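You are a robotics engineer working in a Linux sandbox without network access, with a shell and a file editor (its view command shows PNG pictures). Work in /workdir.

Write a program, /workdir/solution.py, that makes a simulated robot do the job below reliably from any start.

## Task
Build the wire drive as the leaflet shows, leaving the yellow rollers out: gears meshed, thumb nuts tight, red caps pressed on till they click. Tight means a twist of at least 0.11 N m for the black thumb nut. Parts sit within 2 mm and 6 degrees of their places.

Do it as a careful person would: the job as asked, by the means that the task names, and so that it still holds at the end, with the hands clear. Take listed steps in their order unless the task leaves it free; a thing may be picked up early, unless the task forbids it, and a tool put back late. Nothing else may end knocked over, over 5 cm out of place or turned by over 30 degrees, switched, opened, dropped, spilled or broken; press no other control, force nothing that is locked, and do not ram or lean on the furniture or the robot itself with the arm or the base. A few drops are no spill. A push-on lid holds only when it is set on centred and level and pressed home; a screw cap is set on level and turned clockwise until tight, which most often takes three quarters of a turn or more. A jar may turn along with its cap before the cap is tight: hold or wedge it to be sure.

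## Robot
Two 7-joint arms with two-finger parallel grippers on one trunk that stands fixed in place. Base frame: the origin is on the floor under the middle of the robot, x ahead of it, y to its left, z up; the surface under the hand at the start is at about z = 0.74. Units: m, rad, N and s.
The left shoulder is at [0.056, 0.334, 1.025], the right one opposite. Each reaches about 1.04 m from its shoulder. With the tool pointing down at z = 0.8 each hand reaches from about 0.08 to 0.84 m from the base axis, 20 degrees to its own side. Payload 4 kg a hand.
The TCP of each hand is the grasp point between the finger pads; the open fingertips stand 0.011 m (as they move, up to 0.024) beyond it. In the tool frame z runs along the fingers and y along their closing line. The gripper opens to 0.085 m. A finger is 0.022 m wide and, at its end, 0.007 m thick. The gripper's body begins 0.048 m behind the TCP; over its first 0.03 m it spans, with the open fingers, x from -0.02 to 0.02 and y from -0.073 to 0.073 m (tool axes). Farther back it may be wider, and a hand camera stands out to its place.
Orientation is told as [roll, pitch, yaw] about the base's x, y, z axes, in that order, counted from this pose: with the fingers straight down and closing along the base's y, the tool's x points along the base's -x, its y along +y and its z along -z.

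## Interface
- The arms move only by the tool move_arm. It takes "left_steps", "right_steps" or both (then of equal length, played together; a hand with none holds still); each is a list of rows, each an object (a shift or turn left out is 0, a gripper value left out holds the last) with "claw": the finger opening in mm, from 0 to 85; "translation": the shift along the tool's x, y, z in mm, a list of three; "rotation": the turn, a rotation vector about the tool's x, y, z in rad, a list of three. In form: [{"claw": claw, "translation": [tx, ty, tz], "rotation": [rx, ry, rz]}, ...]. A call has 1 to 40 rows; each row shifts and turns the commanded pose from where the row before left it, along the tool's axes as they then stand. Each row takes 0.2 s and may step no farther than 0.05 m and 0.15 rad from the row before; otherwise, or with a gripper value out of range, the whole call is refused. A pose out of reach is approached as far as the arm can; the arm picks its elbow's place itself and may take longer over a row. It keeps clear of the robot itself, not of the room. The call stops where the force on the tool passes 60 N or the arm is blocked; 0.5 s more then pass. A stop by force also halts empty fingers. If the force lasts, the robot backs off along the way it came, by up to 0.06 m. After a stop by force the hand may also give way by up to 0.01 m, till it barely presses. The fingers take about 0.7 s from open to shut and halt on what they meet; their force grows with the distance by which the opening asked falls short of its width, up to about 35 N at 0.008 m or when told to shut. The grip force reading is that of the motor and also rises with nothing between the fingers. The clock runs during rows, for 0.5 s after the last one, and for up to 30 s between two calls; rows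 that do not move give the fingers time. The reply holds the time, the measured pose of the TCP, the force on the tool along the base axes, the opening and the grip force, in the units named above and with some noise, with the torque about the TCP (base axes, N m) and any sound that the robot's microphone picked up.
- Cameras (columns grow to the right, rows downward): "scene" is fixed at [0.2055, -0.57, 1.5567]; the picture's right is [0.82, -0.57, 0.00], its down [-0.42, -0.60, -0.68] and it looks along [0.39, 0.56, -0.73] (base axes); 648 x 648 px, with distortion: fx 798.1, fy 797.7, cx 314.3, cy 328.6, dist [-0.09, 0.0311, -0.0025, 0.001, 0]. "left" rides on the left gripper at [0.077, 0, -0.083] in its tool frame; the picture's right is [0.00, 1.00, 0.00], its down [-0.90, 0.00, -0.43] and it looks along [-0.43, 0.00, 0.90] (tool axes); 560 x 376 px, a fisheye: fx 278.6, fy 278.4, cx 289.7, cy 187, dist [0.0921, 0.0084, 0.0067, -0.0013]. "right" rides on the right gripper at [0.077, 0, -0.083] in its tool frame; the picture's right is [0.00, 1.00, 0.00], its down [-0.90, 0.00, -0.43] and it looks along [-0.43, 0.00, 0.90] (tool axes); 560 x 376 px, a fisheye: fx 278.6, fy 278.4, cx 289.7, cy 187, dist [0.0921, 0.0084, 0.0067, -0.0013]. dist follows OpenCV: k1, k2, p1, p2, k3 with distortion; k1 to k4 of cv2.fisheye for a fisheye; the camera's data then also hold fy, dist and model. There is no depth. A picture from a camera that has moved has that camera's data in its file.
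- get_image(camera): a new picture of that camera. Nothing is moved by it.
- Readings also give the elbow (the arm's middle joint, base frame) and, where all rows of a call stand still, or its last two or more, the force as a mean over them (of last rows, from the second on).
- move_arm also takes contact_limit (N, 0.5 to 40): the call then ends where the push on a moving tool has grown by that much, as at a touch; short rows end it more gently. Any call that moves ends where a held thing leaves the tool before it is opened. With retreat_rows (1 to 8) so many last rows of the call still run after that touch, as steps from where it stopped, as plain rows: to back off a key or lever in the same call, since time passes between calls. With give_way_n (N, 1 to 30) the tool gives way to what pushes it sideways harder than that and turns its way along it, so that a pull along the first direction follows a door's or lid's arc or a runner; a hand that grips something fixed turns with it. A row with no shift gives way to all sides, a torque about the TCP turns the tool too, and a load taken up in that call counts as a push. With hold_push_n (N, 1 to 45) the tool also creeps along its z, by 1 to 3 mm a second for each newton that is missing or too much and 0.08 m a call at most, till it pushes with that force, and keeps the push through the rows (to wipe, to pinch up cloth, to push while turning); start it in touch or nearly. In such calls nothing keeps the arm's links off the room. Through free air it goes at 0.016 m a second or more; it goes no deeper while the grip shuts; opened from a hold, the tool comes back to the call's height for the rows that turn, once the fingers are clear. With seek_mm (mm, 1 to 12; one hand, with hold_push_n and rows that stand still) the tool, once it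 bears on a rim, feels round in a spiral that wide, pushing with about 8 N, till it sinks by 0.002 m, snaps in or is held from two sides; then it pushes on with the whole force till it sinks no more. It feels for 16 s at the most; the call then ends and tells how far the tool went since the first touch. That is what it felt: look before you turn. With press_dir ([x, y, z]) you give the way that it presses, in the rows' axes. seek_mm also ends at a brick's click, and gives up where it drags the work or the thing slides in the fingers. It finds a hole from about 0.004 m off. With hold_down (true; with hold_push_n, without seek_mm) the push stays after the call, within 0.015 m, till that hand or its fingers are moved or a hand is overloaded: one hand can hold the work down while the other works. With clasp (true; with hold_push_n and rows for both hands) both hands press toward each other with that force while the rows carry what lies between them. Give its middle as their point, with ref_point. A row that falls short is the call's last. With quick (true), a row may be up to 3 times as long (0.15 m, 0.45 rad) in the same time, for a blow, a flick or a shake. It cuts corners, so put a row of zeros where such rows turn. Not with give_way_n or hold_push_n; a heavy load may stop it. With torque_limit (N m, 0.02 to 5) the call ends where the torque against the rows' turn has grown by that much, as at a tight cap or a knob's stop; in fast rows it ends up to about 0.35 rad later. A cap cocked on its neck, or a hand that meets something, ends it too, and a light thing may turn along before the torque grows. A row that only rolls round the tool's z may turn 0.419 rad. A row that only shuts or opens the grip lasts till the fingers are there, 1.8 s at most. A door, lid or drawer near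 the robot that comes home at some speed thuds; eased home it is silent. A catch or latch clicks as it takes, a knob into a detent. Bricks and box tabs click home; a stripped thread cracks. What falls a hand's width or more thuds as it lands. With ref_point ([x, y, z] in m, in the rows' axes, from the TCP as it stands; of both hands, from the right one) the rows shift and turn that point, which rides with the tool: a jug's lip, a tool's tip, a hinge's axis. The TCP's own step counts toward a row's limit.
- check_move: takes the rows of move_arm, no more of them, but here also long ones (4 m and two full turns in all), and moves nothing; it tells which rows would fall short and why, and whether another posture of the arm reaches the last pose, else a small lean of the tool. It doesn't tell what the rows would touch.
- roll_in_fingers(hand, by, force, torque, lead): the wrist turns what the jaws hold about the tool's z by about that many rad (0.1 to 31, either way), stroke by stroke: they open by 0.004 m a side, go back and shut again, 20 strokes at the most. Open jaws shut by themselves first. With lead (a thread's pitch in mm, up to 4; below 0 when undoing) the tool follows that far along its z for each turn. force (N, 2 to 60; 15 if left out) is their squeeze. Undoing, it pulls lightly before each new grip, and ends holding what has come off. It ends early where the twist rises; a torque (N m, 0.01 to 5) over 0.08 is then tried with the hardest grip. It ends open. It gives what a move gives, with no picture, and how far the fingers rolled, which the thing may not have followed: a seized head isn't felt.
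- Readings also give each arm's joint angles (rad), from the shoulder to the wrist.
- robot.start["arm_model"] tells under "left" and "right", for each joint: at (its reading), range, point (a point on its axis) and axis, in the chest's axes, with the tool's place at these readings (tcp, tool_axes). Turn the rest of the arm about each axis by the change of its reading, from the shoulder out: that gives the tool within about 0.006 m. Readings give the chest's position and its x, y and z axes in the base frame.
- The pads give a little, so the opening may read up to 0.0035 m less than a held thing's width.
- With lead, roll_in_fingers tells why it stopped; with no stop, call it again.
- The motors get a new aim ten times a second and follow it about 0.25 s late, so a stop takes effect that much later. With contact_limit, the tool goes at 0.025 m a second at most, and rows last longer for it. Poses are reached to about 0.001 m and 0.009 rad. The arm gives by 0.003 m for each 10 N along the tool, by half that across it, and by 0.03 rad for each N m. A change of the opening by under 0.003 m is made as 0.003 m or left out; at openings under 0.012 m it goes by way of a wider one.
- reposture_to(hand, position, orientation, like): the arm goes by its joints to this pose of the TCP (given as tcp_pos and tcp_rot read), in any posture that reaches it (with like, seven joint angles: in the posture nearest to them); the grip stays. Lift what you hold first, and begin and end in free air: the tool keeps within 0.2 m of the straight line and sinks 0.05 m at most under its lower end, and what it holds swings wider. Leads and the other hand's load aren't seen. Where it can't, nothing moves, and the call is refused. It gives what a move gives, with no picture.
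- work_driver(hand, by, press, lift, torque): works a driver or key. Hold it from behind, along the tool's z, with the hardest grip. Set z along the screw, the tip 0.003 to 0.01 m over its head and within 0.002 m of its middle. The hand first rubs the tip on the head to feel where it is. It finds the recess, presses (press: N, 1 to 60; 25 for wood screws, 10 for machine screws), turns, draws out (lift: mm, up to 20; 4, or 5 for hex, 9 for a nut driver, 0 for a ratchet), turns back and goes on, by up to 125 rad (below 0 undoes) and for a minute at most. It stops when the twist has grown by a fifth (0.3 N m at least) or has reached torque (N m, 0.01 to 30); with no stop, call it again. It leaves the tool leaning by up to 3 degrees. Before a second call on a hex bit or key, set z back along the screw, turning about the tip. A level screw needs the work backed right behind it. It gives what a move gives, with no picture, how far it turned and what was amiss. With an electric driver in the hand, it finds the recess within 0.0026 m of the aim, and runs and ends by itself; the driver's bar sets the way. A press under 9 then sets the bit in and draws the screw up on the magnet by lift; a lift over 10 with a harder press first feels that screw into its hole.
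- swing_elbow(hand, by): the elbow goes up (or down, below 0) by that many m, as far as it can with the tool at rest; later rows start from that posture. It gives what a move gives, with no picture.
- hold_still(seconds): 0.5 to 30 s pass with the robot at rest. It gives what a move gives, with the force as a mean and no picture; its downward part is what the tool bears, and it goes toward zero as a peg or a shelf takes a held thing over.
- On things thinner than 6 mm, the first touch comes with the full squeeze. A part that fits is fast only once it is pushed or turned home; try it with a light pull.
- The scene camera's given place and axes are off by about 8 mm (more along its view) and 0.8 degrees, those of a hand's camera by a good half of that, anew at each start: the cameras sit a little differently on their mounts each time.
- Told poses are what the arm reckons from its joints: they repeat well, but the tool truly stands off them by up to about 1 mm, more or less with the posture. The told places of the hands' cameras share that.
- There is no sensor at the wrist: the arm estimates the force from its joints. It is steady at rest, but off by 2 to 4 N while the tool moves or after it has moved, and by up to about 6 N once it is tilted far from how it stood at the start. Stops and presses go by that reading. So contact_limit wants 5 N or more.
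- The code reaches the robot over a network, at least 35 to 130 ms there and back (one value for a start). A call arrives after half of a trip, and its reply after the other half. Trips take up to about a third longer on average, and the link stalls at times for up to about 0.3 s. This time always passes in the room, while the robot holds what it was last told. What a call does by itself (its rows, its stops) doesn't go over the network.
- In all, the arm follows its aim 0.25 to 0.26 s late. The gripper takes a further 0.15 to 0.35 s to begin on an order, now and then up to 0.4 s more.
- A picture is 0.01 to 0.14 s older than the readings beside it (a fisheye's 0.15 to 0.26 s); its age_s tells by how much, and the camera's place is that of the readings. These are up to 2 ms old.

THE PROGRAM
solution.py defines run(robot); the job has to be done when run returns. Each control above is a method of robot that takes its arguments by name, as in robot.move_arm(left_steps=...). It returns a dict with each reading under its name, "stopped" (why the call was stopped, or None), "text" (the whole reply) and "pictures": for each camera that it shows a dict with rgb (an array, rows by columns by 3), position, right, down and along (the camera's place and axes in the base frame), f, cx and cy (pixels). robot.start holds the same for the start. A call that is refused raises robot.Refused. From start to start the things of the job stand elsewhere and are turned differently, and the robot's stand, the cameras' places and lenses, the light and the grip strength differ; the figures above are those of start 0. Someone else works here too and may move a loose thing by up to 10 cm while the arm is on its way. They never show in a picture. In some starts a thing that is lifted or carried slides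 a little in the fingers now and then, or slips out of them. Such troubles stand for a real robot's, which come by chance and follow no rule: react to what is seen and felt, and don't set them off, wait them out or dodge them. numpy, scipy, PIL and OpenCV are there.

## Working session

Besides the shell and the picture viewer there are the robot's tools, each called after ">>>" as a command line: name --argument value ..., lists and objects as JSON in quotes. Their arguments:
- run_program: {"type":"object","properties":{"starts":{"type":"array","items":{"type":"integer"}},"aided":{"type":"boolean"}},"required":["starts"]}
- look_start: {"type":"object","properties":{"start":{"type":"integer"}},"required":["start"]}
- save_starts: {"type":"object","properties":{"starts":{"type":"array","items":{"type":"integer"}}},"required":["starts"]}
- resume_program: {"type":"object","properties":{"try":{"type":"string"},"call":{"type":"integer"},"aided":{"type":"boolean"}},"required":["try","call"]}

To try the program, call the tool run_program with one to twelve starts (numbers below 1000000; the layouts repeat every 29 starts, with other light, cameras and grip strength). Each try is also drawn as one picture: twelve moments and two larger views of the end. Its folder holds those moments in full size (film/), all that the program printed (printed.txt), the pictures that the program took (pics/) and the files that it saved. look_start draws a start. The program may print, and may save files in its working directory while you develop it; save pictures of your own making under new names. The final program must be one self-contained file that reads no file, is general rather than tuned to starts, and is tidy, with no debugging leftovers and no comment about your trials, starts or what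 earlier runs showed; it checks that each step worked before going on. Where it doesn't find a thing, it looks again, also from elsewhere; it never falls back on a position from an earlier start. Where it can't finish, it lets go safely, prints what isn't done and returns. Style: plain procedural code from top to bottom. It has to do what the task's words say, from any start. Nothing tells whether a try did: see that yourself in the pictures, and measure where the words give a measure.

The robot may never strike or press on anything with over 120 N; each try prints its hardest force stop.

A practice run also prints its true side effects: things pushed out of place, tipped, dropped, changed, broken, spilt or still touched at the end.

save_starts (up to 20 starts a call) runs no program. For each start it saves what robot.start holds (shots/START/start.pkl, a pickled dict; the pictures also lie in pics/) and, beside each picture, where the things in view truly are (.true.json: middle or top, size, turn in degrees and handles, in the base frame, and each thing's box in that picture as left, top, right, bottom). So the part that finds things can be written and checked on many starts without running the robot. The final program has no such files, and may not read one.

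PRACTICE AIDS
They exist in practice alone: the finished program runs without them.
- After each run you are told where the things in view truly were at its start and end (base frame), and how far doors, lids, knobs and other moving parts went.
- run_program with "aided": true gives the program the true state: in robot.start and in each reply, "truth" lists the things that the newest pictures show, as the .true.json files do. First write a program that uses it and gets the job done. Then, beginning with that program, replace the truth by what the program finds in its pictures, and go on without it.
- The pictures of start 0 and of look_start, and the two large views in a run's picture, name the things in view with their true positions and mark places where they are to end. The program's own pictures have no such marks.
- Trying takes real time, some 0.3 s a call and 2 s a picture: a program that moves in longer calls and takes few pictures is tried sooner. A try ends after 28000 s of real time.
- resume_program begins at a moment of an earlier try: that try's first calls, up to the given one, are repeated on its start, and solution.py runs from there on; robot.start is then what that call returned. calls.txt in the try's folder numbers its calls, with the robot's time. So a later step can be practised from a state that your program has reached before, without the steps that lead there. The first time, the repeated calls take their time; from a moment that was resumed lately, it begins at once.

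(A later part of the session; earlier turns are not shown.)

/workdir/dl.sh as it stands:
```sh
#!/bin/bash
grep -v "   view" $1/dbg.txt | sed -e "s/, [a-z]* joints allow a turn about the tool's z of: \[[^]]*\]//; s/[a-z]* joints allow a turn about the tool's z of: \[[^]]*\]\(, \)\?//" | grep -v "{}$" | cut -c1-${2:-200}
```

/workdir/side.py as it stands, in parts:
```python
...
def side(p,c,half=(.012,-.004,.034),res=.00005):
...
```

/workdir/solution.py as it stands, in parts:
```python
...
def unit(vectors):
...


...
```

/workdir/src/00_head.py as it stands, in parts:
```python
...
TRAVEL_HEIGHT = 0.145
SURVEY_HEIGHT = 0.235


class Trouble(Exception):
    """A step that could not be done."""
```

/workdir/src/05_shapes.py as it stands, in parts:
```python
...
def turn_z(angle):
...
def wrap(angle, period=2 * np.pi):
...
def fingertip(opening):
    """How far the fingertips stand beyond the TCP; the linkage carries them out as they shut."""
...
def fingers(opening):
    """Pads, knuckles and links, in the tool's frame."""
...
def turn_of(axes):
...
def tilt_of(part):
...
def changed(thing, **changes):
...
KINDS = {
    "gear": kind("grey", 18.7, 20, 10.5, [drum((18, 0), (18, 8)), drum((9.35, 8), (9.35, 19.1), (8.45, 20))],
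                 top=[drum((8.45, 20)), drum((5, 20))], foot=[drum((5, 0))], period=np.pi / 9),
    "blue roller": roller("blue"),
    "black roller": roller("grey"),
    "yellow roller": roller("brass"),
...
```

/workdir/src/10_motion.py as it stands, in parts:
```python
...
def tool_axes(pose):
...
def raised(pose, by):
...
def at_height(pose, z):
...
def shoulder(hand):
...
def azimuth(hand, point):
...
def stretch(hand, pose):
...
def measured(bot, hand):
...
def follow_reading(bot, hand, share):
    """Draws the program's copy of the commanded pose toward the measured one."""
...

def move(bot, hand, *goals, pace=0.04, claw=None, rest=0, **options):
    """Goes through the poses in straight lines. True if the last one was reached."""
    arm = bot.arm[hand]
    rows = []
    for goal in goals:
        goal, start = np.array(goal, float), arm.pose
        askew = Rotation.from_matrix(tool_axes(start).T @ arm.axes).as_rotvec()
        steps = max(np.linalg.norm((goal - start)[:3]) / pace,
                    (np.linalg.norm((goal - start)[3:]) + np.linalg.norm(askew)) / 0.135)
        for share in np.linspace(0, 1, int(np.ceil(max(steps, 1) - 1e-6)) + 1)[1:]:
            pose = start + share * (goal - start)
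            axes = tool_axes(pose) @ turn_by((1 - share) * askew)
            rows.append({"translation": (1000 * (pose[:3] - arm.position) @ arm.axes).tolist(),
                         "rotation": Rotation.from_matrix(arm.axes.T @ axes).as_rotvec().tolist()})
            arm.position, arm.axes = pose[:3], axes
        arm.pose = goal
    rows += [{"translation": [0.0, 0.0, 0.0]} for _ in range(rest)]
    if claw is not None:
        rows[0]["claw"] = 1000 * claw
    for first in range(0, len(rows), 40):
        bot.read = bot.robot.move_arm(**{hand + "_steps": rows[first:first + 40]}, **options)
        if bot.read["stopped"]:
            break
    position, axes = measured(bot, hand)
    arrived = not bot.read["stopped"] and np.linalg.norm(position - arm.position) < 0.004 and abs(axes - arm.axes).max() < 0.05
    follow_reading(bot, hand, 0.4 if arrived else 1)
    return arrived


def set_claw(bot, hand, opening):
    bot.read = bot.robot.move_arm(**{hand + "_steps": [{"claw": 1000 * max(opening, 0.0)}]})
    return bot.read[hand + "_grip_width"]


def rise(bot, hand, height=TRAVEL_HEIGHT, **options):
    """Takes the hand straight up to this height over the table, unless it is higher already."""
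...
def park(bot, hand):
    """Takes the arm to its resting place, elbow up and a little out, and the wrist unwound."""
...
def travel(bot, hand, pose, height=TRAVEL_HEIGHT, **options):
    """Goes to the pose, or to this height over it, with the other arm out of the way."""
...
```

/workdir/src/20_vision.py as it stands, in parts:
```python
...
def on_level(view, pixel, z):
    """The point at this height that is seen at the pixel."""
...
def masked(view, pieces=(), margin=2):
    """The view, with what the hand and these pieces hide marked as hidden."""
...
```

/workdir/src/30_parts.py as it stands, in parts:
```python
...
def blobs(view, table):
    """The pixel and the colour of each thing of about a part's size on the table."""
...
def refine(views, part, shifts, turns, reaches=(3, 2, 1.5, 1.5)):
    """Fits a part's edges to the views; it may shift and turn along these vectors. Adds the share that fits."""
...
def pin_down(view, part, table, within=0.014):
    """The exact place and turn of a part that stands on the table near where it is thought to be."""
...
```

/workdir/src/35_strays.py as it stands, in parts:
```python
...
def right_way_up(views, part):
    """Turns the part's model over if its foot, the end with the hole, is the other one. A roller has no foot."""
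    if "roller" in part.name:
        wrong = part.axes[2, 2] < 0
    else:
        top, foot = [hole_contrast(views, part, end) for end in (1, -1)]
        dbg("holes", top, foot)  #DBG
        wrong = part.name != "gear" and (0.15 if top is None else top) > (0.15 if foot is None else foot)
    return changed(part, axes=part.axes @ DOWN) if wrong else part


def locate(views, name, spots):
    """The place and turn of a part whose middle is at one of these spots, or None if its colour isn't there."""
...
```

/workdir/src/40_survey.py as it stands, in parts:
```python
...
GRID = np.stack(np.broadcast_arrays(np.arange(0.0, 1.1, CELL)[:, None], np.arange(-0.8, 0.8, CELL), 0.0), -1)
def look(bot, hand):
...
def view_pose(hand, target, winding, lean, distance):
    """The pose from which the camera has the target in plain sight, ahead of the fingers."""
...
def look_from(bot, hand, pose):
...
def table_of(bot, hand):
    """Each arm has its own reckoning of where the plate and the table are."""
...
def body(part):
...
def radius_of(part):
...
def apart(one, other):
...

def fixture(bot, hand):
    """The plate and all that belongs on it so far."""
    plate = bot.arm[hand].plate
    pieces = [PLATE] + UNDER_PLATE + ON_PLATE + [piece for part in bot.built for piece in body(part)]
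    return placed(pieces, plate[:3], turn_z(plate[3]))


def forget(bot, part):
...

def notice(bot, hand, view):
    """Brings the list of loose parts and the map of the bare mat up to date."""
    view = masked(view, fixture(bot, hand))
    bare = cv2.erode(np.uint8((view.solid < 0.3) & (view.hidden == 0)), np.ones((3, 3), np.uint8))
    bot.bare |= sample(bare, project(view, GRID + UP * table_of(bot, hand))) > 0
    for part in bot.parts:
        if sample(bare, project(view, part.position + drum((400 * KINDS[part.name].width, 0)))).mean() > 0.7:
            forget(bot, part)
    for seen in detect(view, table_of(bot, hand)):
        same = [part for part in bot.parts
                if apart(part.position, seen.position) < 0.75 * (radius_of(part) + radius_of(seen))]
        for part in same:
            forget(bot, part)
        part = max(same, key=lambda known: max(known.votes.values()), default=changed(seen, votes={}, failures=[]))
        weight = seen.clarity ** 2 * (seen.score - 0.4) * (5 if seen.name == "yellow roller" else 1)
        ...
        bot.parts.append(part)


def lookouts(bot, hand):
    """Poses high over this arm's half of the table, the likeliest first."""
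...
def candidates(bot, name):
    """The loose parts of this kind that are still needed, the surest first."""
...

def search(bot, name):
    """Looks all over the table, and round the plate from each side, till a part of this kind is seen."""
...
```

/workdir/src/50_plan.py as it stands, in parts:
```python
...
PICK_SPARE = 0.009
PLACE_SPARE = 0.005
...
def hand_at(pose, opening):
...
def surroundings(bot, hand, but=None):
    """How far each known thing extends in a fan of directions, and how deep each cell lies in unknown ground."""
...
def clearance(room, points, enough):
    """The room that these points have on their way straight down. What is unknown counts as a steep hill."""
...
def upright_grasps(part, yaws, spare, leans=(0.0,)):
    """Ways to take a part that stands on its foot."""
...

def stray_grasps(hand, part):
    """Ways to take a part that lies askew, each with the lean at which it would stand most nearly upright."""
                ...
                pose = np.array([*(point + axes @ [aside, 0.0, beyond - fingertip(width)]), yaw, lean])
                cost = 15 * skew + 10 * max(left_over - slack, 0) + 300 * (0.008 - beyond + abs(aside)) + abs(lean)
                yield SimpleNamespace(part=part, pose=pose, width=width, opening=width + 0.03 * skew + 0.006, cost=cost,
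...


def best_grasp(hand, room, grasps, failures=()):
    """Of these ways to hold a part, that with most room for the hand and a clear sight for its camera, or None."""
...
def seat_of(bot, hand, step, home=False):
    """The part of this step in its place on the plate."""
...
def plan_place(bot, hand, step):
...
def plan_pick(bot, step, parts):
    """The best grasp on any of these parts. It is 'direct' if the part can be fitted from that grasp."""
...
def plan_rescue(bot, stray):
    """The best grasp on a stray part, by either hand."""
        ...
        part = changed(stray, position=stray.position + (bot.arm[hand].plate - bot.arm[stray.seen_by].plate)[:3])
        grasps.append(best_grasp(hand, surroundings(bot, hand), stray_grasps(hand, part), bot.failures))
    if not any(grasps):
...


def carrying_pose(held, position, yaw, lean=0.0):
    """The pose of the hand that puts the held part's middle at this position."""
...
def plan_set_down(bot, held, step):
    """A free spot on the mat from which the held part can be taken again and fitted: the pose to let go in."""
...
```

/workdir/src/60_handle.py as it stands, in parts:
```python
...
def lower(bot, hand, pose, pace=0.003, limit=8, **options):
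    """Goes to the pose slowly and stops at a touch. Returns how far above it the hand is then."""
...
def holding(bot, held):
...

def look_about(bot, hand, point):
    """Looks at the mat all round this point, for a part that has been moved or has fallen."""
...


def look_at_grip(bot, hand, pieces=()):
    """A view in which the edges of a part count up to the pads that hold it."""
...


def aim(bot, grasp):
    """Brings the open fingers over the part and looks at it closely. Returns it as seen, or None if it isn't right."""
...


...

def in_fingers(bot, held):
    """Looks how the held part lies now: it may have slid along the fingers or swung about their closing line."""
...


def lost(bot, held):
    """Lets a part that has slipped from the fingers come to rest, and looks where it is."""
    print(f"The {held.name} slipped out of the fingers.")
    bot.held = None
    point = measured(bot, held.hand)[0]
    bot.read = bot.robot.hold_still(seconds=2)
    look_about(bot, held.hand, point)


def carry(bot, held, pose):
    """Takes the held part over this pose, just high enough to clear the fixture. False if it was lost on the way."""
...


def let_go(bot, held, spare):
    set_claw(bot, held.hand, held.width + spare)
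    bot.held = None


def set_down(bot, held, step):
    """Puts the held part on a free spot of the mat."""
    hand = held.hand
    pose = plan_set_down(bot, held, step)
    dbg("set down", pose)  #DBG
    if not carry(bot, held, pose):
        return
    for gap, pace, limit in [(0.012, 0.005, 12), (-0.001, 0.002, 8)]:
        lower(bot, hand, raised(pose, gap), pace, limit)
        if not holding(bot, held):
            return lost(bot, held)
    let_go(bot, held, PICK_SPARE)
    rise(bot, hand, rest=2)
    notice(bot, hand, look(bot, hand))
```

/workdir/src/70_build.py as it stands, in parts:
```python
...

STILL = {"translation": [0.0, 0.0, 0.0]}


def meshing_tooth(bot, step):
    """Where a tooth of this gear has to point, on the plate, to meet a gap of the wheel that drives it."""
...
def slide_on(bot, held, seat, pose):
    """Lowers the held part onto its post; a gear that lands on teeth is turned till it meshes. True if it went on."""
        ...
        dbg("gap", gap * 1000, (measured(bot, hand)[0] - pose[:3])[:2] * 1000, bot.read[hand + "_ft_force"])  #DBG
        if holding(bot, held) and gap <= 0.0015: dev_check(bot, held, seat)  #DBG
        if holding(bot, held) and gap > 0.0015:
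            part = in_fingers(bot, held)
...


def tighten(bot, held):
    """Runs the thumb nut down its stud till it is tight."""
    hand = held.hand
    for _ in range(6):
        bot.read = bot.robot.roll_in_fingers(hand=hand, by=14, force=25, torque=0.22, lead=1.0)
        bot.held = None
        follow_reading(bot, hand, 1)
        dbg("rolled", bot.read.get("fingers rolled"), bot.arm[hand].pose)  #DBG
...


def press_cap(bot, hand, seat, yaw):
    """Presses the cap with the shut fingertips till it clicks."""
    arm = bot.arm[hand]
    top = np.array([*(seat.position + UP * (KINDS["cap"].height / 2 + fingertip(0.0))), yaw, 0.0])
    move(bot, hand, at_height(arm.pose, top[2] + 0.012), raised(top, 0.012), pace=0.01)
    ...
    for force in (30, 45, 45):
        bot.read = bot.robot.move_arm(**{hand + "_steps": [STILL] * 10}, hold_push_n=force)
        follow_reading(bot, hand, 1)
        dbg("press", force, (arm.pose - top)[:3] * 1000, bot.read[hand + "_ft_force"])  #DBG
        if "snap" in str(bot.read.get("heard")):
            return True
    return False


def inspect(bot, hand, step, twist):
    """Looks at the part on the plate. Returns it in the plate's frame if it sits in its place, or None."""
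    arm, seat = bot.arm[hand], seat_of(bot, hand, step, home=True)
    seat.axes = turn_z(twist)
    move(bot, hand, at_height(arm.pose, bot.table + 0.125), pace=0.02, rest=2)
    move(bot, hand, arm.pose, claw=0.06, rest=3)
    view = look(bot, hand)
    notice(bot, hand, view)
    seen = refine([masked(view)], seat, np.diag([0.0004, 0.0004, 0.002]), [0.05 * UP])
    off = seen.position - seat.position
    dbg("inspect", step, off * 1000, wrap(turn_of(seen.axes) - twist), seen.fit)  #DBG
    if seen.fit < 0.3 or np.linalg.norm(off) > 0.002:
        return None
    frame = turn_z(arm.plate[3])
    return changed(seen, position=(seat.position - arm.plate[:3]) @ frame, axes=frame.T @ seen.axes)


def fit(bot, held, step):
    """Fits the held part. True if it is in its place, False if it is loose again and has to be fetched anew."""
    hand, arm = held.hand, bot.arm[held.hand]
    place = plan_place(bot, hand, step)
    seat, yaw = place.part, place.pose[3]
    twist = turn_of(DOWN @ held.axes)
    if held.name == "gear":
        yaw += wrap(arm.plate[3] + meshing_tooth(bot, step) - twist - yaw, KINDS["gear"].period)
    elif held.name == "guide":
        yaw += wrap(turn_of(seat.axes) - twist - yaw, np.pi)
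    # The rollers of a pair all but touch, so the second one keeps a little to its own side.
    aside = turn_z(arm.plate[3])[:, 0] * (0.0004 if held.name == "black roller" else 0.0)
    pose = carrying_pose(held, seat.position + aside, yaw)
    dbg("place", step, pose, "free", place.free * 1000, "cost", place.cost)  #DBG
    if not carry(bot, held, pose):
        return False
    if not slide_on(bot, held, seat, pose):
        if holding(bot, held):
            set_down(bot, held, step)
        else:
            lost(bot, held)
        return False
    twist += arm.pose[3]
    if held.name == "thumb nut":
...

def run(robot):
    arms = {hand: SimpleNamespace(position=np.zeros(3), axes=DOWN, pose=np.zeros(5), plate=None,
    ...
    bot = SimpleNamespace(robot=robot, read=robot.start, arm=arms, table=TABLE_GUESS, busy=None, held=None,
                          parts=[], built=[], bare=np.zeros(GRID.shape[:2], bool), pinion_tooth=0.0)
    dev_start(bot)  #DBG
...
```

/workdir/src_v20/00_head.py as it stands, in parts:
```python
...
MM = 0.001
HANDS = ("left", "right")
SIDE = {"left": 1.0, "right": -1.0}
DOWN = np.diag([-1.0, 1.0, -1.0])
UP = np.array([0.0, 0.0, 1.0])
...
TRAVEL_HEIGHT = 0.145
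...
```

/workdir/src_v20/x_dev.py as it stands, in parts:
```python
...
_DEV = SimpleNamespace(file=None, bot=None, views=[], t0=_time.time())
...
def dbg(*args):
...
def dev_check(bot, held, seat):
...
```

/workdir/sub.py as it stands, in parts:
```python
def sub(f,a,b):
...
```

```bash
cd /workdir && python3 - <<'E'
from sub import sub
sub('35_strays.py','(0.15 if top is None else top) > (0.15 if foot is None else foot)','(0.1 if top is None else top) > (0.1 if foot is None else foot)')
sub('50_plan.py','def stray_grasps(hand, part):','def stray_grasps(hand, part, on_mat):')
sub('50_plan.py','cost = 15 * skew + 10 * max(left_over - slack, 0) + 300','cost = 15 * skew + (12 if on_mat else 3) * max(left_over - slack, 0) + 300')
sub('50_plan.py','stray_grasps(hand, part), bot.failures))','stray_grasps(hand, part, on_mat(bot, part)), bot.failures))')
sub('40_survey.py','def fixture(bot, hand):','''def on_mat(bot, part):
    return np.vstack(body(part))[:, 2].min() < bot.table + 0.004


def fixture(bot, hand):''')
s=open('src/40_survey.py').read()
a=s.index('def search(')
s=s[:a]+'''def look_everywhere(bot):
    """Yields views from all over the table, then from each side of the plate, with the hand that took each."""
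    for round_plate in (False, True):
        for hand in sorted(HANDS, key=lambda hand: hand != bot.busy):
            poses = [view_pose(hand, bot.arm[hand].plate[:3] + [x, y * SIDE[hand], 0.0], winding, 0.0, 0.24)
                     for x, y, winding in [(-0.1, 0, 0.4), (0, 0.12, 2.0), (0.12, 0, 3.4), (0.15, 0.15, 3.2)]]
            for pose in poses if round_plate else lookouts(bot, hand):
                yield hand, look_from(bot, hand, pose)


def search(bot, name):
    """Looks about till a part of this kind is seen standing on the table. False if there is none."""
    for hand, view in look_everywhere(bot):
        notice(bot, hand, view)
        if candidates(bot, name):
            return True
    return False


def look_down_at(bot, hand, point):
    """A wide view of the mat all round this point."""
    winding = np.clip(SIDE[hand] * (bot.arm[hand].pose[3] - azimuth(hand, bot.arm[hand].pose)), 0.3, 4.5)
    return look_from(bot, hand, view_pose(hand, np.array([*point[:2], bot.table]), winding, 0.0, 0.27))
'''
open('src/40_survey.py','w').write(s)

s=open('src/60_handle.py').read()
a=s.index('def look_about');b=s.index('def look_at_grip')
s=s[:a]+s[b:]
a=s.index('def aim(')
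s=s[:a]+'''def hover(bot, grasp, gap):
    """Brings the open fingers this far over the grasp. Returns the view from there, or None if they don't get there."""
    hand = grasp.hand
    if not travel(bot, hand, grasp.pose, claw=grasp.opening):
        dbg("travel failed")  #DBG
        park(bot, hand)
        return None
    if lower(bot, hand, raised(grasp.pose, gap), pace=0.005, limit=12, rest=2) > 0.003:
        dbg("blocked above")  #DBG
        return None
    return look(bot, hand)


def aim(bot, grasp):
    """Looks closely at the part from over it. Returns it as seen, or None if it isn't right."""
    hand, part, name = grasp.hand, grasp.part, grasp.part.name
    expected = changed(part)
    view = hover(bot, grasp, 0.04 - KINDS[name].grip)
    if view:
        notice(bot, hand, view)
        seen = pin_down(masked(view, fixture(bot, hand)), expected, table_of(bot, hand))
        dbg("aim", name, part.name, seen.position * 1000, (seen.position - expected.position) * 1000, "yaw", turn_of(seen.axes), "fit", seen.fit, "score", seen.score, part.votes)  #DBG
        if part.name == name and seen.fit > 0.5 and seen.score > 0.17:
            bot.parts = [other for other in bot.parts if apart(other.position, seen.position) > radius_of(seen)] + [part]
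            part.position, part.axes = seen.position, seen.axes
            return seen
    notice(bot, hand, look_down_at(bot, hand, expected.position))
    return None


def close_on(bot, grasp, too_wide):
    """Lowers the fingers round the part and shuts them. True if they have met about its width."""
    hand = grasp.hand
    lower(bot, hand, at_height(grasp.pose, bot.arm[hand].pose[2] - 0.003))
    gap = lower(bot, hand, grasp.pose)
    dbg("down err", (measured(bot, hand)[0] - grasp.pose[:3]) * 1000)  #DBG
    if gap > 0.0015:
        dbg("blocked")  #DBG
        return False
    if -0.0035 < set_claw(bot, hand, grasp.width - 0.009) - grasp.width < too_wide:
        return True
    dbg("bad width", bot.read[hand + "_grip_width"])  #DBG
    set_claw(bot, hand, grasp.opening)
    return False


def lift(bot, grasp, part, end_lean):
    """Takes the gripped part up. Returns how it lies in the hand, or None if it isn't held."""
    hand = grasp.hand
    position, axes = measured(bot, hand)
    top = max(piece[:, 2].max() for piece in fixture(bot, hand))
    under = position[2] - np.vstack(body(part))[:, 2].min() if end_lean == grasp.pose[4] else 0.045
    held = SimpleNamespace(hand=hand, name=part.name, width=grasp.width, lean=end_lean, height=top - bot.table + under + 0.014,
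                           offset=(part.position - position) @ axes, axes=axes.T @ part.axes)
    bot.held = held
    if not on_mat(bot, part):
        lower(bot, hand, raised(grasp.pose, 0.025), limit=15)
        if holding(bot, held) and bot.read["stopped"]:
            dbg("stuck")  #DBG
            let_go(bot, held, grasp.opening - grasp.width)
            return None
    if holding(bot, held):
        rise(bot, hand, held.height)
    return held if holding(bot, held) else lost(bot, held)


def pick_up(bot, grasp):
    """Takes a part that stands on the mat. Returns how it lies in the hand, or None if it isn't held."""
    hand, part = grasp.hand, grasp.part
    yaw, lean = grasp.pose[3:]
    part.failures.append((hand, yaw))
    seen = aim(bot, grasp)
    if seen is None:
        return None
    if part.name == "guide":
        yaw += wrap(turn_of(seen.axes) - yaw, np.pi / 2)
    final = best_grasp(hand, surroundings(bot, hand, but=part), upright_grasps(seen, [yaw], PICK_SPARE, [lean]))
    if not final or final.width != grasp.width or abs(yaw - grasp.pose[3]) > 0.3 or final.free < min(grasp.free - 0.0005, 0.002):
        dbg("replan", final and final.free, grasp.free, yaw - grasp.pose[3])  #DBG
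        return None
    if not close_on(bot, final, 0.0015):
        return None
    gripped = refine([look_at_grip(bot, hand, fixture(bot, hand))], seen, 0.001 * np.eye(3)[:2], [0.04 * UP])
    dbg("held", bot.read[hand + "_grip_width"], "shift", (gripped.position - seen.position) * 1000, "twist", wrap(turn_of(gripped.axes) - turn_of(seen.axes)), "fit", gripped.fit)  #DBG
    take_off_list(bot, part)
    return lift(bot, final, gripped, lean)


'''+s[s.index('def in_fingers'):s.index('def lost(')]+'''def lost(bot, held):
    """Lets a part that has slipped from the fingers come to rest, and notes where it fell."""
    print(f"The {held.name} slipped out of the fingers.")
    bot.held, bot.stray = None, measured(bot, held.hand)[0]
    bot.read = bot.robot.hold_still(seconds=2)


'''+s[s.index('def carry('):s.index('def set_down(')]+'''def set_down(bot, held, step):
    """Puts the held part on a free spot of the mat, as nearly upright as it can be turned."""
    hand = held.hand
    pose = plan_set_down(bot, held, step)
    dbg("set down", pose)  #DBG
    if not carry(bot, held, pose):
        return
    for gap, pace, limit in [(0.012, 0.005, 12), (-0.001, 0.002, 8)]:
        left = lower(bot, hand, raised(pose, gap), pace, limit)
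        dbg("set down gap", (gap + left) * 1000)  #DBG
        if not holding(bot, held):
            return lost(bot, held)
    let_go(bot, held, 0.016)
    bot.stray = pose[:3] + tool_axes(pose) @ held.offset
    rise(bot, hand)
'''
open('src/60_handle.py','w').write(s)
sub('40_survey.py','def notice(','''def take_off_list(bot, part):
    """Notes that the mat is bare where this part stood."""
    bot.bare |= apart(GRID, part.position) < radius_of(part) + 0.012
    forget(bot, part)


def notice(''')
sub('60_handle.py','    set_claw(bot, held.hand, held.width + spare)\n','    set_claw(bot, held.hand, max(held.width, bot.read[held.hand + "_grip_width"]) + spare)\n')
E
cat > src/65_recover.py <<'E'
# ---------------------------------------------------------------- getting back a part that has fallen

def views_round(bot, hand, point):
    """Views of this point from all sides, as slanting as the reach and the room allow."""
    room, views = surroundings(bot, hand), []
    for winding in (0.3, 1.4, 2.5, 3.6, 4.7):
        for lean in (-0.5, -0.25, 0.0, 0.25, 0.5):
            pose = view_pose(hand, point, winding, lean, 0.19)
            pose[2] = max(pose[2], bot.table + TRAVEL_HEIGHT)
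            if stretch(hand, pose) > 0.3 and clearance(room, hand_at(pose, 0.085), 0.01) > 0:
                views.append(masked(look_from(bot, hand, pose)))
                break
    return views


def spots_round(point, low, high):
    return point + MM * np.mgrid[tuple(slice(start, end, 1.5) for start, end in zip(low, high))].reshape(3, -1).T


def examine(bot, name, point):
    """The part of this kind that lies on the mat near the point, or None."""
    hand = min(HANDS, key=lambda hand: apart(point, shoulder(hand)) + 0.1 * (hand != bot.busy))
    point = np.array([*point[:2], table_of(bot, hand)])
    views = views_round(bot, hand, point + 0.01 * UP)
    part = len(views) > 1 and locate(views, name, spots_round(point, (-14, -14, 4), (15, 15, 23)))
    dbg("examine", name, point * 1000, len(views), part and (part.position * 1000, np.degrees(tilt_of(part)), part.fit, part.score))  #DBG
    return changed(part, seen_by=hand) if part and part.fit > 0.55 and part.score > 0.2 else None


def examine_plate(bot, name):
    """The likeliest place of a part of this kind on the fixture, or None, and the views that were taken."""
    hand = bot.busy
    plate, room = bot.arm[hand].plate, surroundings(bot, hand)
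    views = views_round(bot, hand, plate[:3] + 0.015 * UP)
    spots = spots_round(np.zeros(3), (-75, -85, -6), (100, 86, 66)) @ turn_z(plate[3]).T + plate[:3]
    along, gap = np.float32(spots @ room.ways.T), np.inf
    for limits in np.float32(room.limits):
        gap = np.minimum(gap, (along - limits).max(1))
    free = (gap < 0.04) & (spots[:, 2] > plate[2] + 0.004 * (apart(spots, plate[:3]) < 0.05) - 0.006)
    for part in bot.built:
        if part.name != "gear" or "roller" not in name:
            free &= np.linalg.norm(spots - plate[:3] - turn_z(plate[3]) @ part.position, axis=1) > 0.011
    part = locate(views, name, spots[free])
    dbg("examine plate", name, len(views), part and ((part.position - plate[:3]) @ turn_z(plate[3]) * 1000, np.degrees(tilt_of(part)), part.fit, part.score))  #DBG
    return part and changed(part, seen_by=hand), views


def new_things(bot, hand, view, name):
    """Where things of this part's colour lie that are not on the list, each with the share of the mat there that was bare."""
    known = fixture(bot, hand) + [piece for part in bot.parts for piece in body(part)]
    for pixel, colour in blobs(masked(view, known, 4), table_of(bot, hand)):
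        point = on_level(view, pixel, table_of(bot, hand) + 0.01)
        if colour in (KINDS[name].colour, "grey") and min(apart(point, shoulder(other)) for other in HANDS) < 0.8:
            yield point, bot.bare[apart(GRID, point) < 0.012].mean() * (1 if colour == KINDS[name].colour else 0.5)


def find_stray(bot, name):
    """Finds a part that lies in an unknown way: near where it fell, on the fixture, or anywhere on the table."""
    things, tried = [], []

    def follow_up(hand, views, share):
        things.extend(thing for view in views for thing in new_things(bot, hand, view, name))
        for point, was_bare in sorted(things, key=lambda thing: apart(thing[0], bot.stray) - thing[1]):
            if was_bare >= share and len(tried) < 12 and all(apart(point, other) > 0.02 for other in tried):
                tried.append(point)
                dbg("new thing", point * 1000, was_bare)  #DBG
                part = examine(bot, name, point)
                if part:
                    return part
        return None

    part = follow_up(bot.busy, [look_down_at(bot, bot.busy, bot.stray)], 0.7)
    if part:
        return part
    on_plate, views = examine_plate(bot, name)
    if on_plate and on_plate.fit > 0.68 and on_plate.score > 0.3:
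        return on_plate
    part = follow_up(bot.busy, views, 0.7)
    for hand, view in look_everywhere(bot):
        part = part or follow_up(hand, [view], 0.7)
        if part:
            return part
    part = on_plate if on_plate and on_plate.fit > 0.5 and on_plate.score > 0.2 else follow_up(bot.busy, [], 0.0)
    if not part:
        raise Trouble(f"no {name} was found")
    return part


def rescue(bot, stray, step):
    """Takes a stray part and sets it down on the mat, turned toward upright."""
    grasp = plan_rescue(bot, stray)
    hand, part = grasp.hand, grasp.part
    dbg("RESCUE", hand, grasp.pose, "end", grasp.end_lean, "width", grasp.width, "free", grasp.free * 1000, "cost", grasp.cost)  #DBG
    bot.failures.append((hand, grasp.pose[3]))
    view = hover(bot, grasp, 0.04)
    if not view:
        return
    seen = refine([masked(view)], part, 0.0007 * np.eye(3), 0.02 * np.eye(3))
    dbg("hover", (seen.position - part.position) * 1000, seen.fit)  #DBG
    grasp.pose[:3] += seen.position - part.position
    if seen.fit > 0.3 and close_on(bot, grasp, grasp.opening - grasp.width - 0.003):
        dbg("held", bot.read[hand + "_grip_width"])  #DBG
        held = lift(bot, grasp, seen, grasp.end_lean)
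        if held:
            bot.failures.clear()
            set_down(bot, held, step)
E
python3 - <<'E'
s=open('/workdir/src/70_build.py').read()
a=s.index('def inspect(')
s=s[:a]+'''def inspect(bot, hand, step, twist):
    """Looks at the part on the plate. Returns it as seen if it sits in its place, or None."""
    arm, seat = bot.arm[hand], seat_of(bot, hand, step, home=True)
    seat.axes = turn_z(twist)
    move(bot, hand, at_height(arm.pose, bot.table + 0.125), pace=0.02, rest=2)
    move(bot, hand, arm.pose, claw=0.06, rest=3)
    view = look(bot, hand)
    seen = refine([masked(view)], seat, np.diag([0.0004, 0.0004, 0.002]), [0.05 * UP])
    off = seen.position - seat.position
    dbg("inspect", step, off * 1000, wrap(turn_of(seen.axes) - twist), seen.fit)  #DBG
    return seen if seen.fit > 0.55 and np.linalg.norm(off) < 0.002 else None


def record(bot, hand, step, part):
    """Adds the part of this step to those on the plate, in the plate's frame."""
    plate = bot.arm[hand].plate
    position, frame = seat_of(bot, hand, step, home=True).position - plate[:3], turn_z(plate[3])
    bot.built.append(SimpleNamespace(name=part.name, position=position @ frame, axes=turn_z(turn_of(part.axes) - plate[3])))
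    bot.stray, bot.fast, bot.failures = None, False, []


def fasten(bot, hand, step):
    """Tightens the nut or presses the cap that the hand stands at."""
    if step[0] == "thumb nut":
        bot.fast = tighten(bot, hand)
    else:
        bot.fast = press_cap(bot, hand, seat_of(bot, hand, step))


def fit(bot, held, step):
    """Fits the held part. If it doesn't end in its place, it is noted as a stray."""
    hand, arm = held.hand, bot.arm[held.hand]
    place = plan_place(bot, hand, step)
    seat, yaw = place.part, place.pose[3]
    twist = turn_of(DOWN @ held.axes)
    if held.name == "gear":
        yaw += wrap(arm.plate[3] + meshing_tooth(bot, step) - twist - yaw, KINDS["gear"].period)
    elif held.name == "guide":
        yaw += wrap(turn_of(seat.axes) - twist - yaw, np.pi)
    # The rollers of a pair all but touch, so the second one keeps a little to its own side.
    aside = turn_z(arm.plate[3])[:, 0] * (0.0004 if held.name == "black roller" else 0.0)
    pose = carrying_pose(held, seat.position + aside, yaw)
    dbg("place", step, pose, "free", place.free * 1000, "cost", place.cost)  #DBG
    if not carry(bot, held, pose):
        return
    if not slide_on(bot, held, seat, pose):
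        return set_down(bot, held, step) if holding(bot, held) else lost(bot, held)
    twist += arm.pose[3]
    bot.stray = seat.position
    let_go(bot, held, PLACE_SPARE)
    if held.name in FASTENED:
        fasten(bot, hand, step)
    part = inspect(bot, hand, step, twist)
    if part and (bot.fast or held.name not in FASTENED):
        record(bot, hand, step, part)
    if held.name == "thumb nut":
        park(bot, hand)
        bot.busy = hand


def fetch(bot, step):
    """Takes a part for this step from the mat and fits it, or moves it to where it can be taken better."""
    name = step[0]
    if not candidates(bot, name) and not search(bot, name):
        bot.stray = bot.arm[bot.busy].plate[:3]
        return
    grasp = plan_pick(bot, step, candidates(bot, name))
    dbg("PICK", name, grasp.hand, grasp.pose, "direct", grasp.direct, "free", grasp.free * 1000, "cost", grasp.cost)  #DBG
    held = pick_up(bot, grasp)
    if held:
        (fit if grasp.direct else set_down)(bot, held, step)
    elif bot.stray is None and len(grasp.part.failures) == 3:
        part = examine(bot, name, grasp.part.position)
        if part and tilt_of(part) > 0.3:
            take_off_list(bot, grasp.part)
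            bot.stray = part.position


def recover(bot, step):
    """Looks how the stray part lies, and does the next thing that it needs."""
    part = find_stray(bot, step[0])
    hand, bot.stray = part.seen_by, part.position
    home, set_on = seat_of(bot, hand, step, home=True), seat_of(bot, hand, step)
    on_post = tilt_of(part) < 0.09 and apart(part.position, home.position) < 0.002 and part.position[2] < set_on.position[2] + 0.0025
    if on_mat(bot, part) and tilt_of(part) < 0.15:
        bot.parts.append(changed(part, axes=turn_z(turn_of(part.axes)), votes={part.name: 20.0}, clarity=2.0, failures=[]))
        bot.stray = None
    elif not on_post:
        bot.fast = False
        rescue(bot, part, step)
    elif part.name not in FASTENED or bot.fast and part.position[2] < home.position[2] + 0.002:
        record(bot, hand, step, part)
    else:
        grasp = plan_place(bot, hand, step)
        pose = raised(grasp.pose, min(part.position[2] - set_on.position[2], 0.0))
        if travel(bot, hand, pose, claw=grasp.opening) and lower(bot, hand, pose) < 0.0015:
            fasten(bot, hand, step)


def install(bot, step):
    """Works at this step of the leaflet till its part is seen in its place."""
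    count = len(bot.built)
    for _ in range(30):
        (fetch if bot.stray is None else recover)(bot, step)
        if len(bot.built) > count:
            return
    raise Trouble(f"the {step[0]} could not be fitted")


'''+s[s.index('def run('):]
s=s.replace('''STILL = {"translation": [0.0, 0.0, 0.0]}
''','''STILL = {"translation": [0.0, 0.0, 0.0]}
FASTENED = ("thumb nut", "cap")
''')
s=s.replace('''def tighten(bot, held):
    """Runs the thumb nut down its stud till it is tight."""
    hand = held.hand
''','''def tighten(bot, hand):
    """Runs the thumb nut down its stud. True if it got tight."""
''').replace("        bot.held = None\n        follow_reading","        follow_reading")
s=s.replace('def press_cap(bot, hand, seat, yaw):','def press_cap(bot, hand, seat):').replace('fingertip(0.0))), yaw, 0.0])','fingertip(0.0))), arm.pose[3], 0.0])')
s=s.replace('pinion_tooth=0.0)','pinion_tooth=0.0,\n                          stray=None, fast=False, failures=[])')
open('/workdir/src/70_build.py','w').write(s)
E
grep -n "rolled\|call.*roll" runs/020_start5/dbg.txt runs/013_start*/dbg.txt | cut -c1-420 | head -30
```

```text
runs/013_start14/dbg.txt:148: 353.5    call 216 roll_in_fingers {fingers rolled: 13.788, strokes: 5}
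runs/013_start14/dbg.txt:149: 413.6 rolled 13.788 [ 0.507  0.02   0.852 -0.843  0.005]
runs/013_start14/dbg.txt:150: 413.6    call 217 roll_in_fingers {fingers rolled: 13.998, strokes: 6}
runs/013_start14/dbg.txt:151: 483.4 rolled 13.998 [ 0.507  0.02   0.852  0.866 -0.008]
runs/013_start14/dbg.txt:152: 483.4    call 218 roll_in_fingers {stopped: the twist at the wrist rose to the torque asked for, fingers rolled: 9.617, strokes: 6}
runs/013_start14/dbg.txt:153: 537.9 rolled 9.617 [ 0.506  0.02   0.852  1.236 -0.005]
runs/013_start14/dbg.txt:165: 573.7    call 237 roll_in_fingers {fingers rolled: 13.788, strokes: 5}
runs/013_start14/dbg.txt:166: 634.4 rolled 13.788 [ 0.507 -0.04   0.853 -0.916 -0.009]
runs/013_start14/dbg.txt:167: 634.4    call 238 roll_in_fingers {fingers rolled: 13.998, strokes: 6}
runs/013_start14/dbg.txt:168: 704.0 rolled 13.998 [ 0.508 -0.04   0.851  0.794  0.009]
runs/013_start14/dbg.txt:169: 704.0    call 239 roll_in_fingers {stopped: the twist at the wrist rose to the torque asked for, fingers rolled: 9.879, strokes: 6}
runs/013_start14/dbg.txt:170: 760.7 rolled 9.879 [ 0.507 -0.04   0.85   1.154  0.009]
runs/013_start17/dbg.txt:177: 482.6    call 268 roll_in_fingers {fingers rolled: 13.614, strokes: 5}
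runs/013_start17/dbg.txt:178: 542.5 rolled 13.614 [ 0.557  0.02   0.851 -0.597  0.   ]
runs/013_start17/dbg.txt:179: 542.5    call 269 roll_in_fingers {fingers rolled: 13.998, strokes: 6}
runs/013_start17/dbg.txt:180: 612.8 rolled 13.998 [ 0.556  0.02   0.848  1.108 -0.005]
runs/013_start17/dbg.txt:181: 612.8    call 270 roll_in_fingers {stopped: the twist at the wrist rose to the torque asked for, fingers rolled: 10.053, strokes: 6}
runs/013_start17/dbg.txt:182: 667.7 rolled 10.053 [ 0.556  0.021  0.847  1.339 -0.008]
runs/013_start17/dbg.txt:209: 745.9    call 307 roll_in_fingers {fingers rolled: 13.998, strokes: 5}
runs/013_start17/dbg.txt:210: 797.4 rolled 13.998 [ 0.557 -0.04   0.853  1.251 -0.003]
runs/013_start17/dbg.txt:211: 797.4    call 308 roll_in_fingers {fingers rolled: 13.439, strokes: 5}
runs/013_start17/dbg.txt:212: 857.9 rolled 13.439 [ 0.558 -0.04   0.852  0.379 -0.007]
runs/013_start17/dbg.txt:213: 857.9    call 309 roll_in_fingers {stopped: the twist at the wrist rose to the torque asked for, fingers rolled: 10.105, strokes: 6}
runs/013_start17/dbg.txt:214: 922.2 rolled 10.105 [ 0.557 -0.04   0.852 -2.711  0.   ]
runs/013_start20/dbg.txt:157: 396.8    call 230 roll_in_fingers {fingers rolled: 13.788, strokes: 5}
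runs/013_start20/dbg.txt:158: 457.7 rolled 13.788 [ 0.507 -0.03   0.853 -0.917  0.001]
runs/013_start20/dbg.txt:159: 457.7    call 231 roll_in_fingers {fingers rolled: 12.566, strokes: 5}
runs/013_start20/dbg.txt:160: 517.8 rolled 12.566 [ 0.507 -0.03   0.852 -0.917  0.   ]
runs/013_start20/dbg.txt:161: 517.8    call 232 roll_in_fingers {stopped: the twist at the wrist rose to the torque asked for, fingers rolled: 11.013, strokes: 6}
runs/013_start20/dbg.txt:162: 583.7 rolled 11.013 [ 0.507 -0.03   0.85   1.206 -0.009]
```

```bash
cd /workdir && grep -oh "heard: [^,}]*" runs/*/dbg.txt | sort | uniq -c; grep -h "press\|cap touch" runs/013*/dbg.txt | grep -v call | cut -c1-120 | head -24; grep -h "stopped:" runs/*/dbg.txt | sed -e 's/.*stopped: //; s/;.*//; s/, [lr][a-z]* joints.*//; s/row [0-9]*//; s/[0-9.]* N//; s/(left hand)\|(right hand)//' | cut -c1-110 | sort | uniq -c | sort -rn | head -20; ./dl.sh runs/013_start22 220 | tail -32
```

```text
     12 heard: snap
      4 heard: thud
 796.7 cap touch -0.030
 799.2 press 30 [-0.059  0.238 -1.43 ] [-7.4, 7.2, 30.4]
 834.6 cap touch -0.425
 837.1 press 30 [-0.214  0.593 -1.925] [-8.8, -6.2, 30.9]
 964.2 cap touch -0.070
 966.8 press 30 [ 0.345 -0.191 -1.37 ] [-9.1, 5.4, 30.0]
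1004.2 cap touch -0.582
1006.9 press 30 [-0.756 -0.263 -1.682] [-9.7, -6.9, 30.7]
 844.5 cap touch -0.096
 847.1 press 30 [-0.213  0.632 -1.596] [-10.5, -6.1, 30.7]
 879.7 cap touch -0.096
 882.2 press 30 [-0.114 -0.269 -1.496] [-9.2, -4.5, 29.6]
 962.8 cap touch -0.114
 965.4 press 30 [-0.855 -0.118 -1.514] [-8.3, 3.3, 28.8]
1033.2 cap touch -0.214
1035.8 press 30 [ 0.269  0.082 -1.514] [-8.1, 3.8, 29.7]
 872.4 cap touch -0.150
 875.0 press 30 [-0.074 -0.893 -1.35 ] [-9.7, -6.5, 29.1]
 907.9 cap touch -0.250
 910.5 press 30 [ 0.528  0.007 -1.45 ] [-10.0, -4.3, 30.0]
     56 stopped in  : the force on the tool changed by as much as was asked
     13 stopped in  : the held thing left the tool
      9 stopped in  : it sank and bears again, or is held from two sides
      5 the jaws are shut, and hold nothing, fingers rolled: 0.0, strokes: 0}
      3 the twist at the wrist rose to the torque asked for, fingers rolled: 11.449, strokes: 6}
      2 the twist at the wrist rose to the torque asked for, fingers rolled: 9.879, strokes: 6}
      2 the twist at the wrist rose to the torque asked for, fingers rolled: 10.053, strokes: 6}
      1 the twist at the wrist rose to the torque asked for, fingers rolled: 9.617, strokes: 6}
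      1 the twist at the wrist rose to the torque asked for, fingers rolled: 9.599, strokes: 6}
      1 the twist at the wrist rose to the torque asked for, fingers rolled: 11.013, strokes: 6}
      1 the twist at the wrist rose to the torque asked for, fingers rolled: 10.996, strokes: 6}
      1 the twist at the wrist rose to the torque asked for, fingers rolled: 10.105, strokes: 6}
      1 the twist at the wrist rose to the torque asked for, fingers rolled: 10.088, strokes: 6}
      1 the grip shut on nothing, fingers rolled: 1.047, strokes: 1}
 909.1 down err [-0.88   0.479  0.038]
 910.4 held 0.023 offset [-1.926  0.32  24.754] shift [-1.075  1.015  0.334] twist -0.000 fit 0.863
 912.3 set down [ 0.471  0.042  0.769 -0.26  -0.3  ]
 925.2 PICK cap left [0.48  0.04  0.768 0.39  0.   ] direct True free 6.000 cost 0.712
 939.6 aim cap cap [479.365  40.941 745.288] [-0.797  1.157 -0.708] yaw 0.002 fit 0.899 score 0.833 {cap: 1.849}
 944.0 down err [ 0.635 -0.141 -1.084]
 945.4 held 0.023 offset [ 0.326  0.28  20.513] shift [-0.035 -0.146 -0.   ] twist 0.001 fit 0.823
 948.2 place ('cap', 18, 30, 20.8, 21.8) [0.643 0.171 0.834 0.626 0.   ] free 6.000 cost 0.822
 954.6 entry err [ 0.317  0.017 -0.501] [0.0, 0.0, 0.625]
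 956.4 gap -0.201 [ 0.117 -0.083] [0.4, -0.1, 3.8]
 962.8 cap touch -0.114
 962.8    call 323 move_arm {heard: snap}
 965.4 press 30 [-0.855 -0.118 -1.514] [-8.3, 3.3, 28.8]
 968.2 inspect ('cap', 18, 30, 20.8, 21.8) [ 0.061 -0.268  0.177] 0.000 0.937
 968.2 PICK cap left [0.606 0.242 0.768 1.69  0.45 ] direct False free 5.958 cost 10.737
 978.1 aim cap cap [606.147 232.089 745.288] [-0.773  0.72   0.   ] yaw -0.006 fit 0.886 score 0.831 {cap: 4.183}
 983.1 down err [-0.095 -0.139 -0.06 ]
 984.5 held 0.023 offset [-0.457  0.136 25.359] shift [0.251 0.158 0.122] twist -0.000 fit 0.759
 986.4 set down [0.489 0.105 0.768 0.52  0.45 ]
 989.7    call 337 move_arm {stopped: stopped in row 11 (left hand): the held thing left the tool; the commanded pose is now the measured one, stopped in row 11 (left hand): the held thing left the tool; the commanded po
1003.0 PICK cap left [0.503 0.114 0.767 0.52  0.   ] direct True free 6.000 cost 0.490
1009.5 aim cap cap [502.693 113.69  745.288] [-0.065 -0.332  0.   ] yaw -0.003 fit 0.899 score 0.853 {cap: 1.761}
1013.8 down err [ 0.107  0.01  -0.284]
1015.0 held 0.022 offset [-0.243  0.296 21.411] shift [-0.212  0.237 -0.001] twist -0.000 fit 0.785
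1017.1 place ('cap', 18, -30, 20.8, 21.8) [0.643 0.111 0.834 2.511 0.   ] free 6.000 cost 0.972
1024.8 entry err [-0.302 -0.314 -0.099] [-0.004, 0.0, 2.506]
1026.6 gap -0.099 [-0.102 -0.314] [0.7, 0.1, 3.5]
1030.7    call 357 move_arm {stopped: stopped in row 8 (left hand): the force on the tool changed by as much as was asked; the commanded pose now lies on the row's line, as far along as the tool got, stopped in row 8 (le
1033.2 cap touch -0.214
1033.2    call 358 move_arm {heard: snap}
1035.8 press 30 [ 0.269  0.082 -1.514] [-8.1, 3.8, 29.7]
1038.6 inspect ('cap', 18, -30, 20.8, 21.8) [ 0.11  -0.098 -0.191] -0.000 0.924
```

```bash
cd /workdir && python3 - <<'E'
from sub import sub
s=open('src/70_build.py').read()
a=s.index('def tighten(');b=s.index('def press_cap(')
s=s[:a]+'''def tighten(bot, hand, home):
    """Runs the thumb nut down its stud, taking it anew after each two turns or so. True if it got tight."""
    arm, nut = bot.arm[hand], KINDS["thumb nut"]
    grip = home.position + UP * (0.007 + fingertip(nut.width))
    for _ in range(6):
        bot.read = bot.robot.roll_in_fingers(hand=hand, by=14, force=25, torque=0.22, lead=1.0)
        follow_reading(bot, hand, 1)
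        dbg("rolled", bot.read.get("fingers rolled"), bot.arm[hand].pose, (arm.pose[:3] - grip) * 1000, bot.read[hand + "_grip_width"])  #DBG
        if "torque asked for" in (bot.read["stopped"] or ""):
            return True
        if bot.read["stopped"] or abs(arm.pose[2] - grip[2]) > 0.002:
            set_claw(bot, hand, nut.width + 0.008)
            lower(bot, hand, np.array([*grip, arm.pose[3], 0.0]))
    return False


'''+s[b:]
open('src/70_build.py','w').write(s)
sub('70_build.py','bot.fast = tighten(bot, hand)','bot.fast = tighten(bot, hand, seat_of(bot, hand, step, home=True))')
sub('70_build.py','bot.fast = press_cap(bot, hand, seat_of(bot, hand, step))','bot.fast = bot.clicks > 0 or press_cap(bot, hand, seat_of(bot, hand, step))')
sub('70_build.py','''        bot.read = bot.robot.move_arm(**{hand + "_steps": [STILL] * 10}, hold_push_n=force)
        follow_reading(bot, hand, 1)
        dbg("press", force, (arm.pose - top)[:3] * 1000, bot.read[hand + "_ft_force"])  #DBG
        if "snap" in str(bot.read.get("heard")):
            return True
    return False
''','''        play(bot, hand, [STILL] * 10, hold_push_n=force)
        follow_reading(bot, hand, 1)
        dbg("press", force, (arm.pose - top)[:3] * 1000, bot.read[hand + "_ft_force"])  #DBG
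        if bot.fast:
            break
''')
sub('70_build.py','bot.fast = bot.clicks > 0 or press_cap(bot, hand, seat_of(bot, hand, step))','press_cap(bot, hand, seat_of(bot, hand, step))')
sub('70_build.py','''    let_go(bot, held, PLACE_SPARE)
    if held.name in FASTENED:
''','''    if held.name != "thumb nut":
        let_go(bot, held, PLACE_SPARE)
    if held.name in FASTENED:
''')
sub('70_build.py','''    if step[0] == "thumb nut":
        bot.fast''','''    bot.held = None
    if step[0] == "thumb nut":
        bot.fast''')
sub('70_build.py','''    if not carry(bot, held, pose):
        return
    if not slide_on''','''    if not carry(bot, held, pose):
        return
    bot.fast = False
    if not slide_on''')
sub('70_build.py','STILL = {"translation": [0.0, 0.0, 0.0]}\n','')
sub('00_head.py','SURVEY_HEIGHT = 0.235\n','SURVEY_HEIGHT = 0.235\nSTILL = {"translation": [0.0, 0.0, 0.0]}\n')
sub('10_motion.py','def move(bot','''def play(bot, hand, rows, **options):
    """Has the arm go through these rows, and listens for a cap's click."""
    bot.read = bot.robot.move_arm(**{hand + "_steps": rows}, **options)
    bot.fast |= "snap" in str(bot.read.get("heard"))


def move(bot''')
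sub('10_motion.py','''        bot.read = bot.robot.move_arm(**{hand + "_steps": rows[first:first + 40]}, **options)''','''        play(bot, hand, rows[first:first + 40], **options)''')
sub('10_motion.py','''[{"translation": [0.0, 0.0, 0.0]} for _ in range(rest)]''','[STILL] * rest')
sub('10_motion.py','''    bot.read = bot.robot.move_arm(**{hand + "_steps": [{"claw": 1000 * max(opening, 0.0)}]})''','''    play(bot, hand, [{"claw": 1000 * max(opening, 0.0)}])''')
sub('70_build.py','''        if holding(bot, held) and gap <= 0.0015: dev_check(bot, held, seat)  #DBG
''','''        if holding(bot, held) and gap <= 0.0015 and held.name in FASTENED: dev_check(bot, held, seat)  #DBG
''')
E
cat > exp/force.py <<'E'
# test harness: lets go of parts on the way, to exercise the recovery
_fit, _rng, _dropped = fit, None, set()
def fit(bot, held, step):
    global _rng
    _rng = _rng or np.random.default_rng(int(bot.robot.start['pictures']['scene']['rgb'].sum()))
    if step in _dropped or _rng.random() > P_DROP.get(step[0], .3):
        _dropped.add(step)
        return _fit(bot, held, step)
    _dropped.add(step)
    hand = held.hand; arm = bot.arm[hand]
    place = plan_place(bot, hand, step)
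    pose = at_height(carrying_pose(held, place.part.position, place.pose[3]), bot.table + held.height)
    way = unit((pose - arm.pose) * [1, 1, 0, 0, 0])
    d = _rng.uniform(0.01, D_MAX)
    move(bot, hand, pose - way * (d + .04))
    rows = [{'translation': (1000 * s * way[:3] @ arm.axes).tolist()} for s in (.04, min(d, .04))] + [{}] * 3
    rows[1]['claw'] = 1000 * held.width + 4
    bot.read = bot.robot.move_arm(**{hand + '_steps': rows})
    follow_reading(bot, hand, 1)
    dbg('FORCED', step, d * 1000)
    lost(bot, held)
_recover = recover
def recover(bot, step):
    n = len(_DEV.views)
    _recover(bot, step)
_find = find_stray
def find_stray(bot, name):
    part = _find(bot, name)
    near = [(np.linalg.norm(t['centre'] - part.position), t) for l in _DEV.views[-5:] for t in l['truth'] or [] if name.split()[0] in t['name'] and name.split()[-1] in t['name']]
    p = bot.arm[part.seen_by].plate
    line = '%s at %s tilt %.0f' % (name, np.round((part.position - p[:3]) @ turn_z(p[3]) * 1000).astype(int), np.degrees(tilt_of(part)))
    if near:
        d, t = min(near, key=lambda x: x[0]); line += ' (true %d, off %.1f)' % (t['tilt'], d * 1000)
    print(' ', line); dbg('FOUND', line)
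    return part
P_DROP = {'gear': .35, 'blue roller': .4, 'black roller': .4, 'guide': .9, 'thumb nut': .6, 'cap': .6}
D_MAX = .12
E
python3 build.py dev exp/force.py && python3 -m pyflakes solution.py 2>/dev/null | head; python3 t_loc.py 9 13 14 2 0 6 2>&1 | tail -20
```

```text
1702 lines
holes 0.004772663116455078 None
9 020_start2 thumb nut tilt 90 [0.  0.3 0.3] tilt 90 fit 0.66 score 0.374 colour 1.00 1.3s 2.2s
       left [0.93 0.  ] end 1.00 w 24.0 free 0.7 cost 17.3
holes 1.0216307640075684 None
13 020_start28 gear tilt 92 [ 0.1  0.2 -0.9] tilt 92 fit 0.68 score 0.231 colour 0.96 2.0s 1.8s
       left [3.37 0.2 ] end -0.60 w 39.5 free 2.6 cost 15.5
holes 0.014221689412491304 None
14 020_start28 guide tilt 44 [-0.4 -0.  -1.5] tilt 44 fit 0.81 score 0.497 colour 1.00 1.7s 1.6s
       left [-0.14  0.  ] end -0.60 w 19.6 free -2.0 cost 33.2
holes None 1.2334975564890291
2 020_start1 guide tilt 146 [ 0.1  0.5 -0.8] tilt 146 fit 0.91 score 0.493 colour 0.81 1.7s 2.4s
       left [3.16 0.  ] end 1.00 w 12.0 free 3.2 cost 19.1
holes None None
0 020_start1 gear tilt 98 [ 0.1  0.6 -0.9] tilt 99 fit 0.70 score 0.305 colour 0.98 1.7s 0.5s
       left [ 0.62 -0.4 ] end 1.00 w 39.5 free 6.0 cost 5.0
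holes None 1.4263493112114785
6 020_start2 gear tilt 132 [0.1 0.1 0.5] tilt 132 fit 0.84 score 0.376 colour 0.97 1.7s 0.9s
       left [2.49 0.  ] end 1.00 w 39.5 free 2.3 cost 9.9
```

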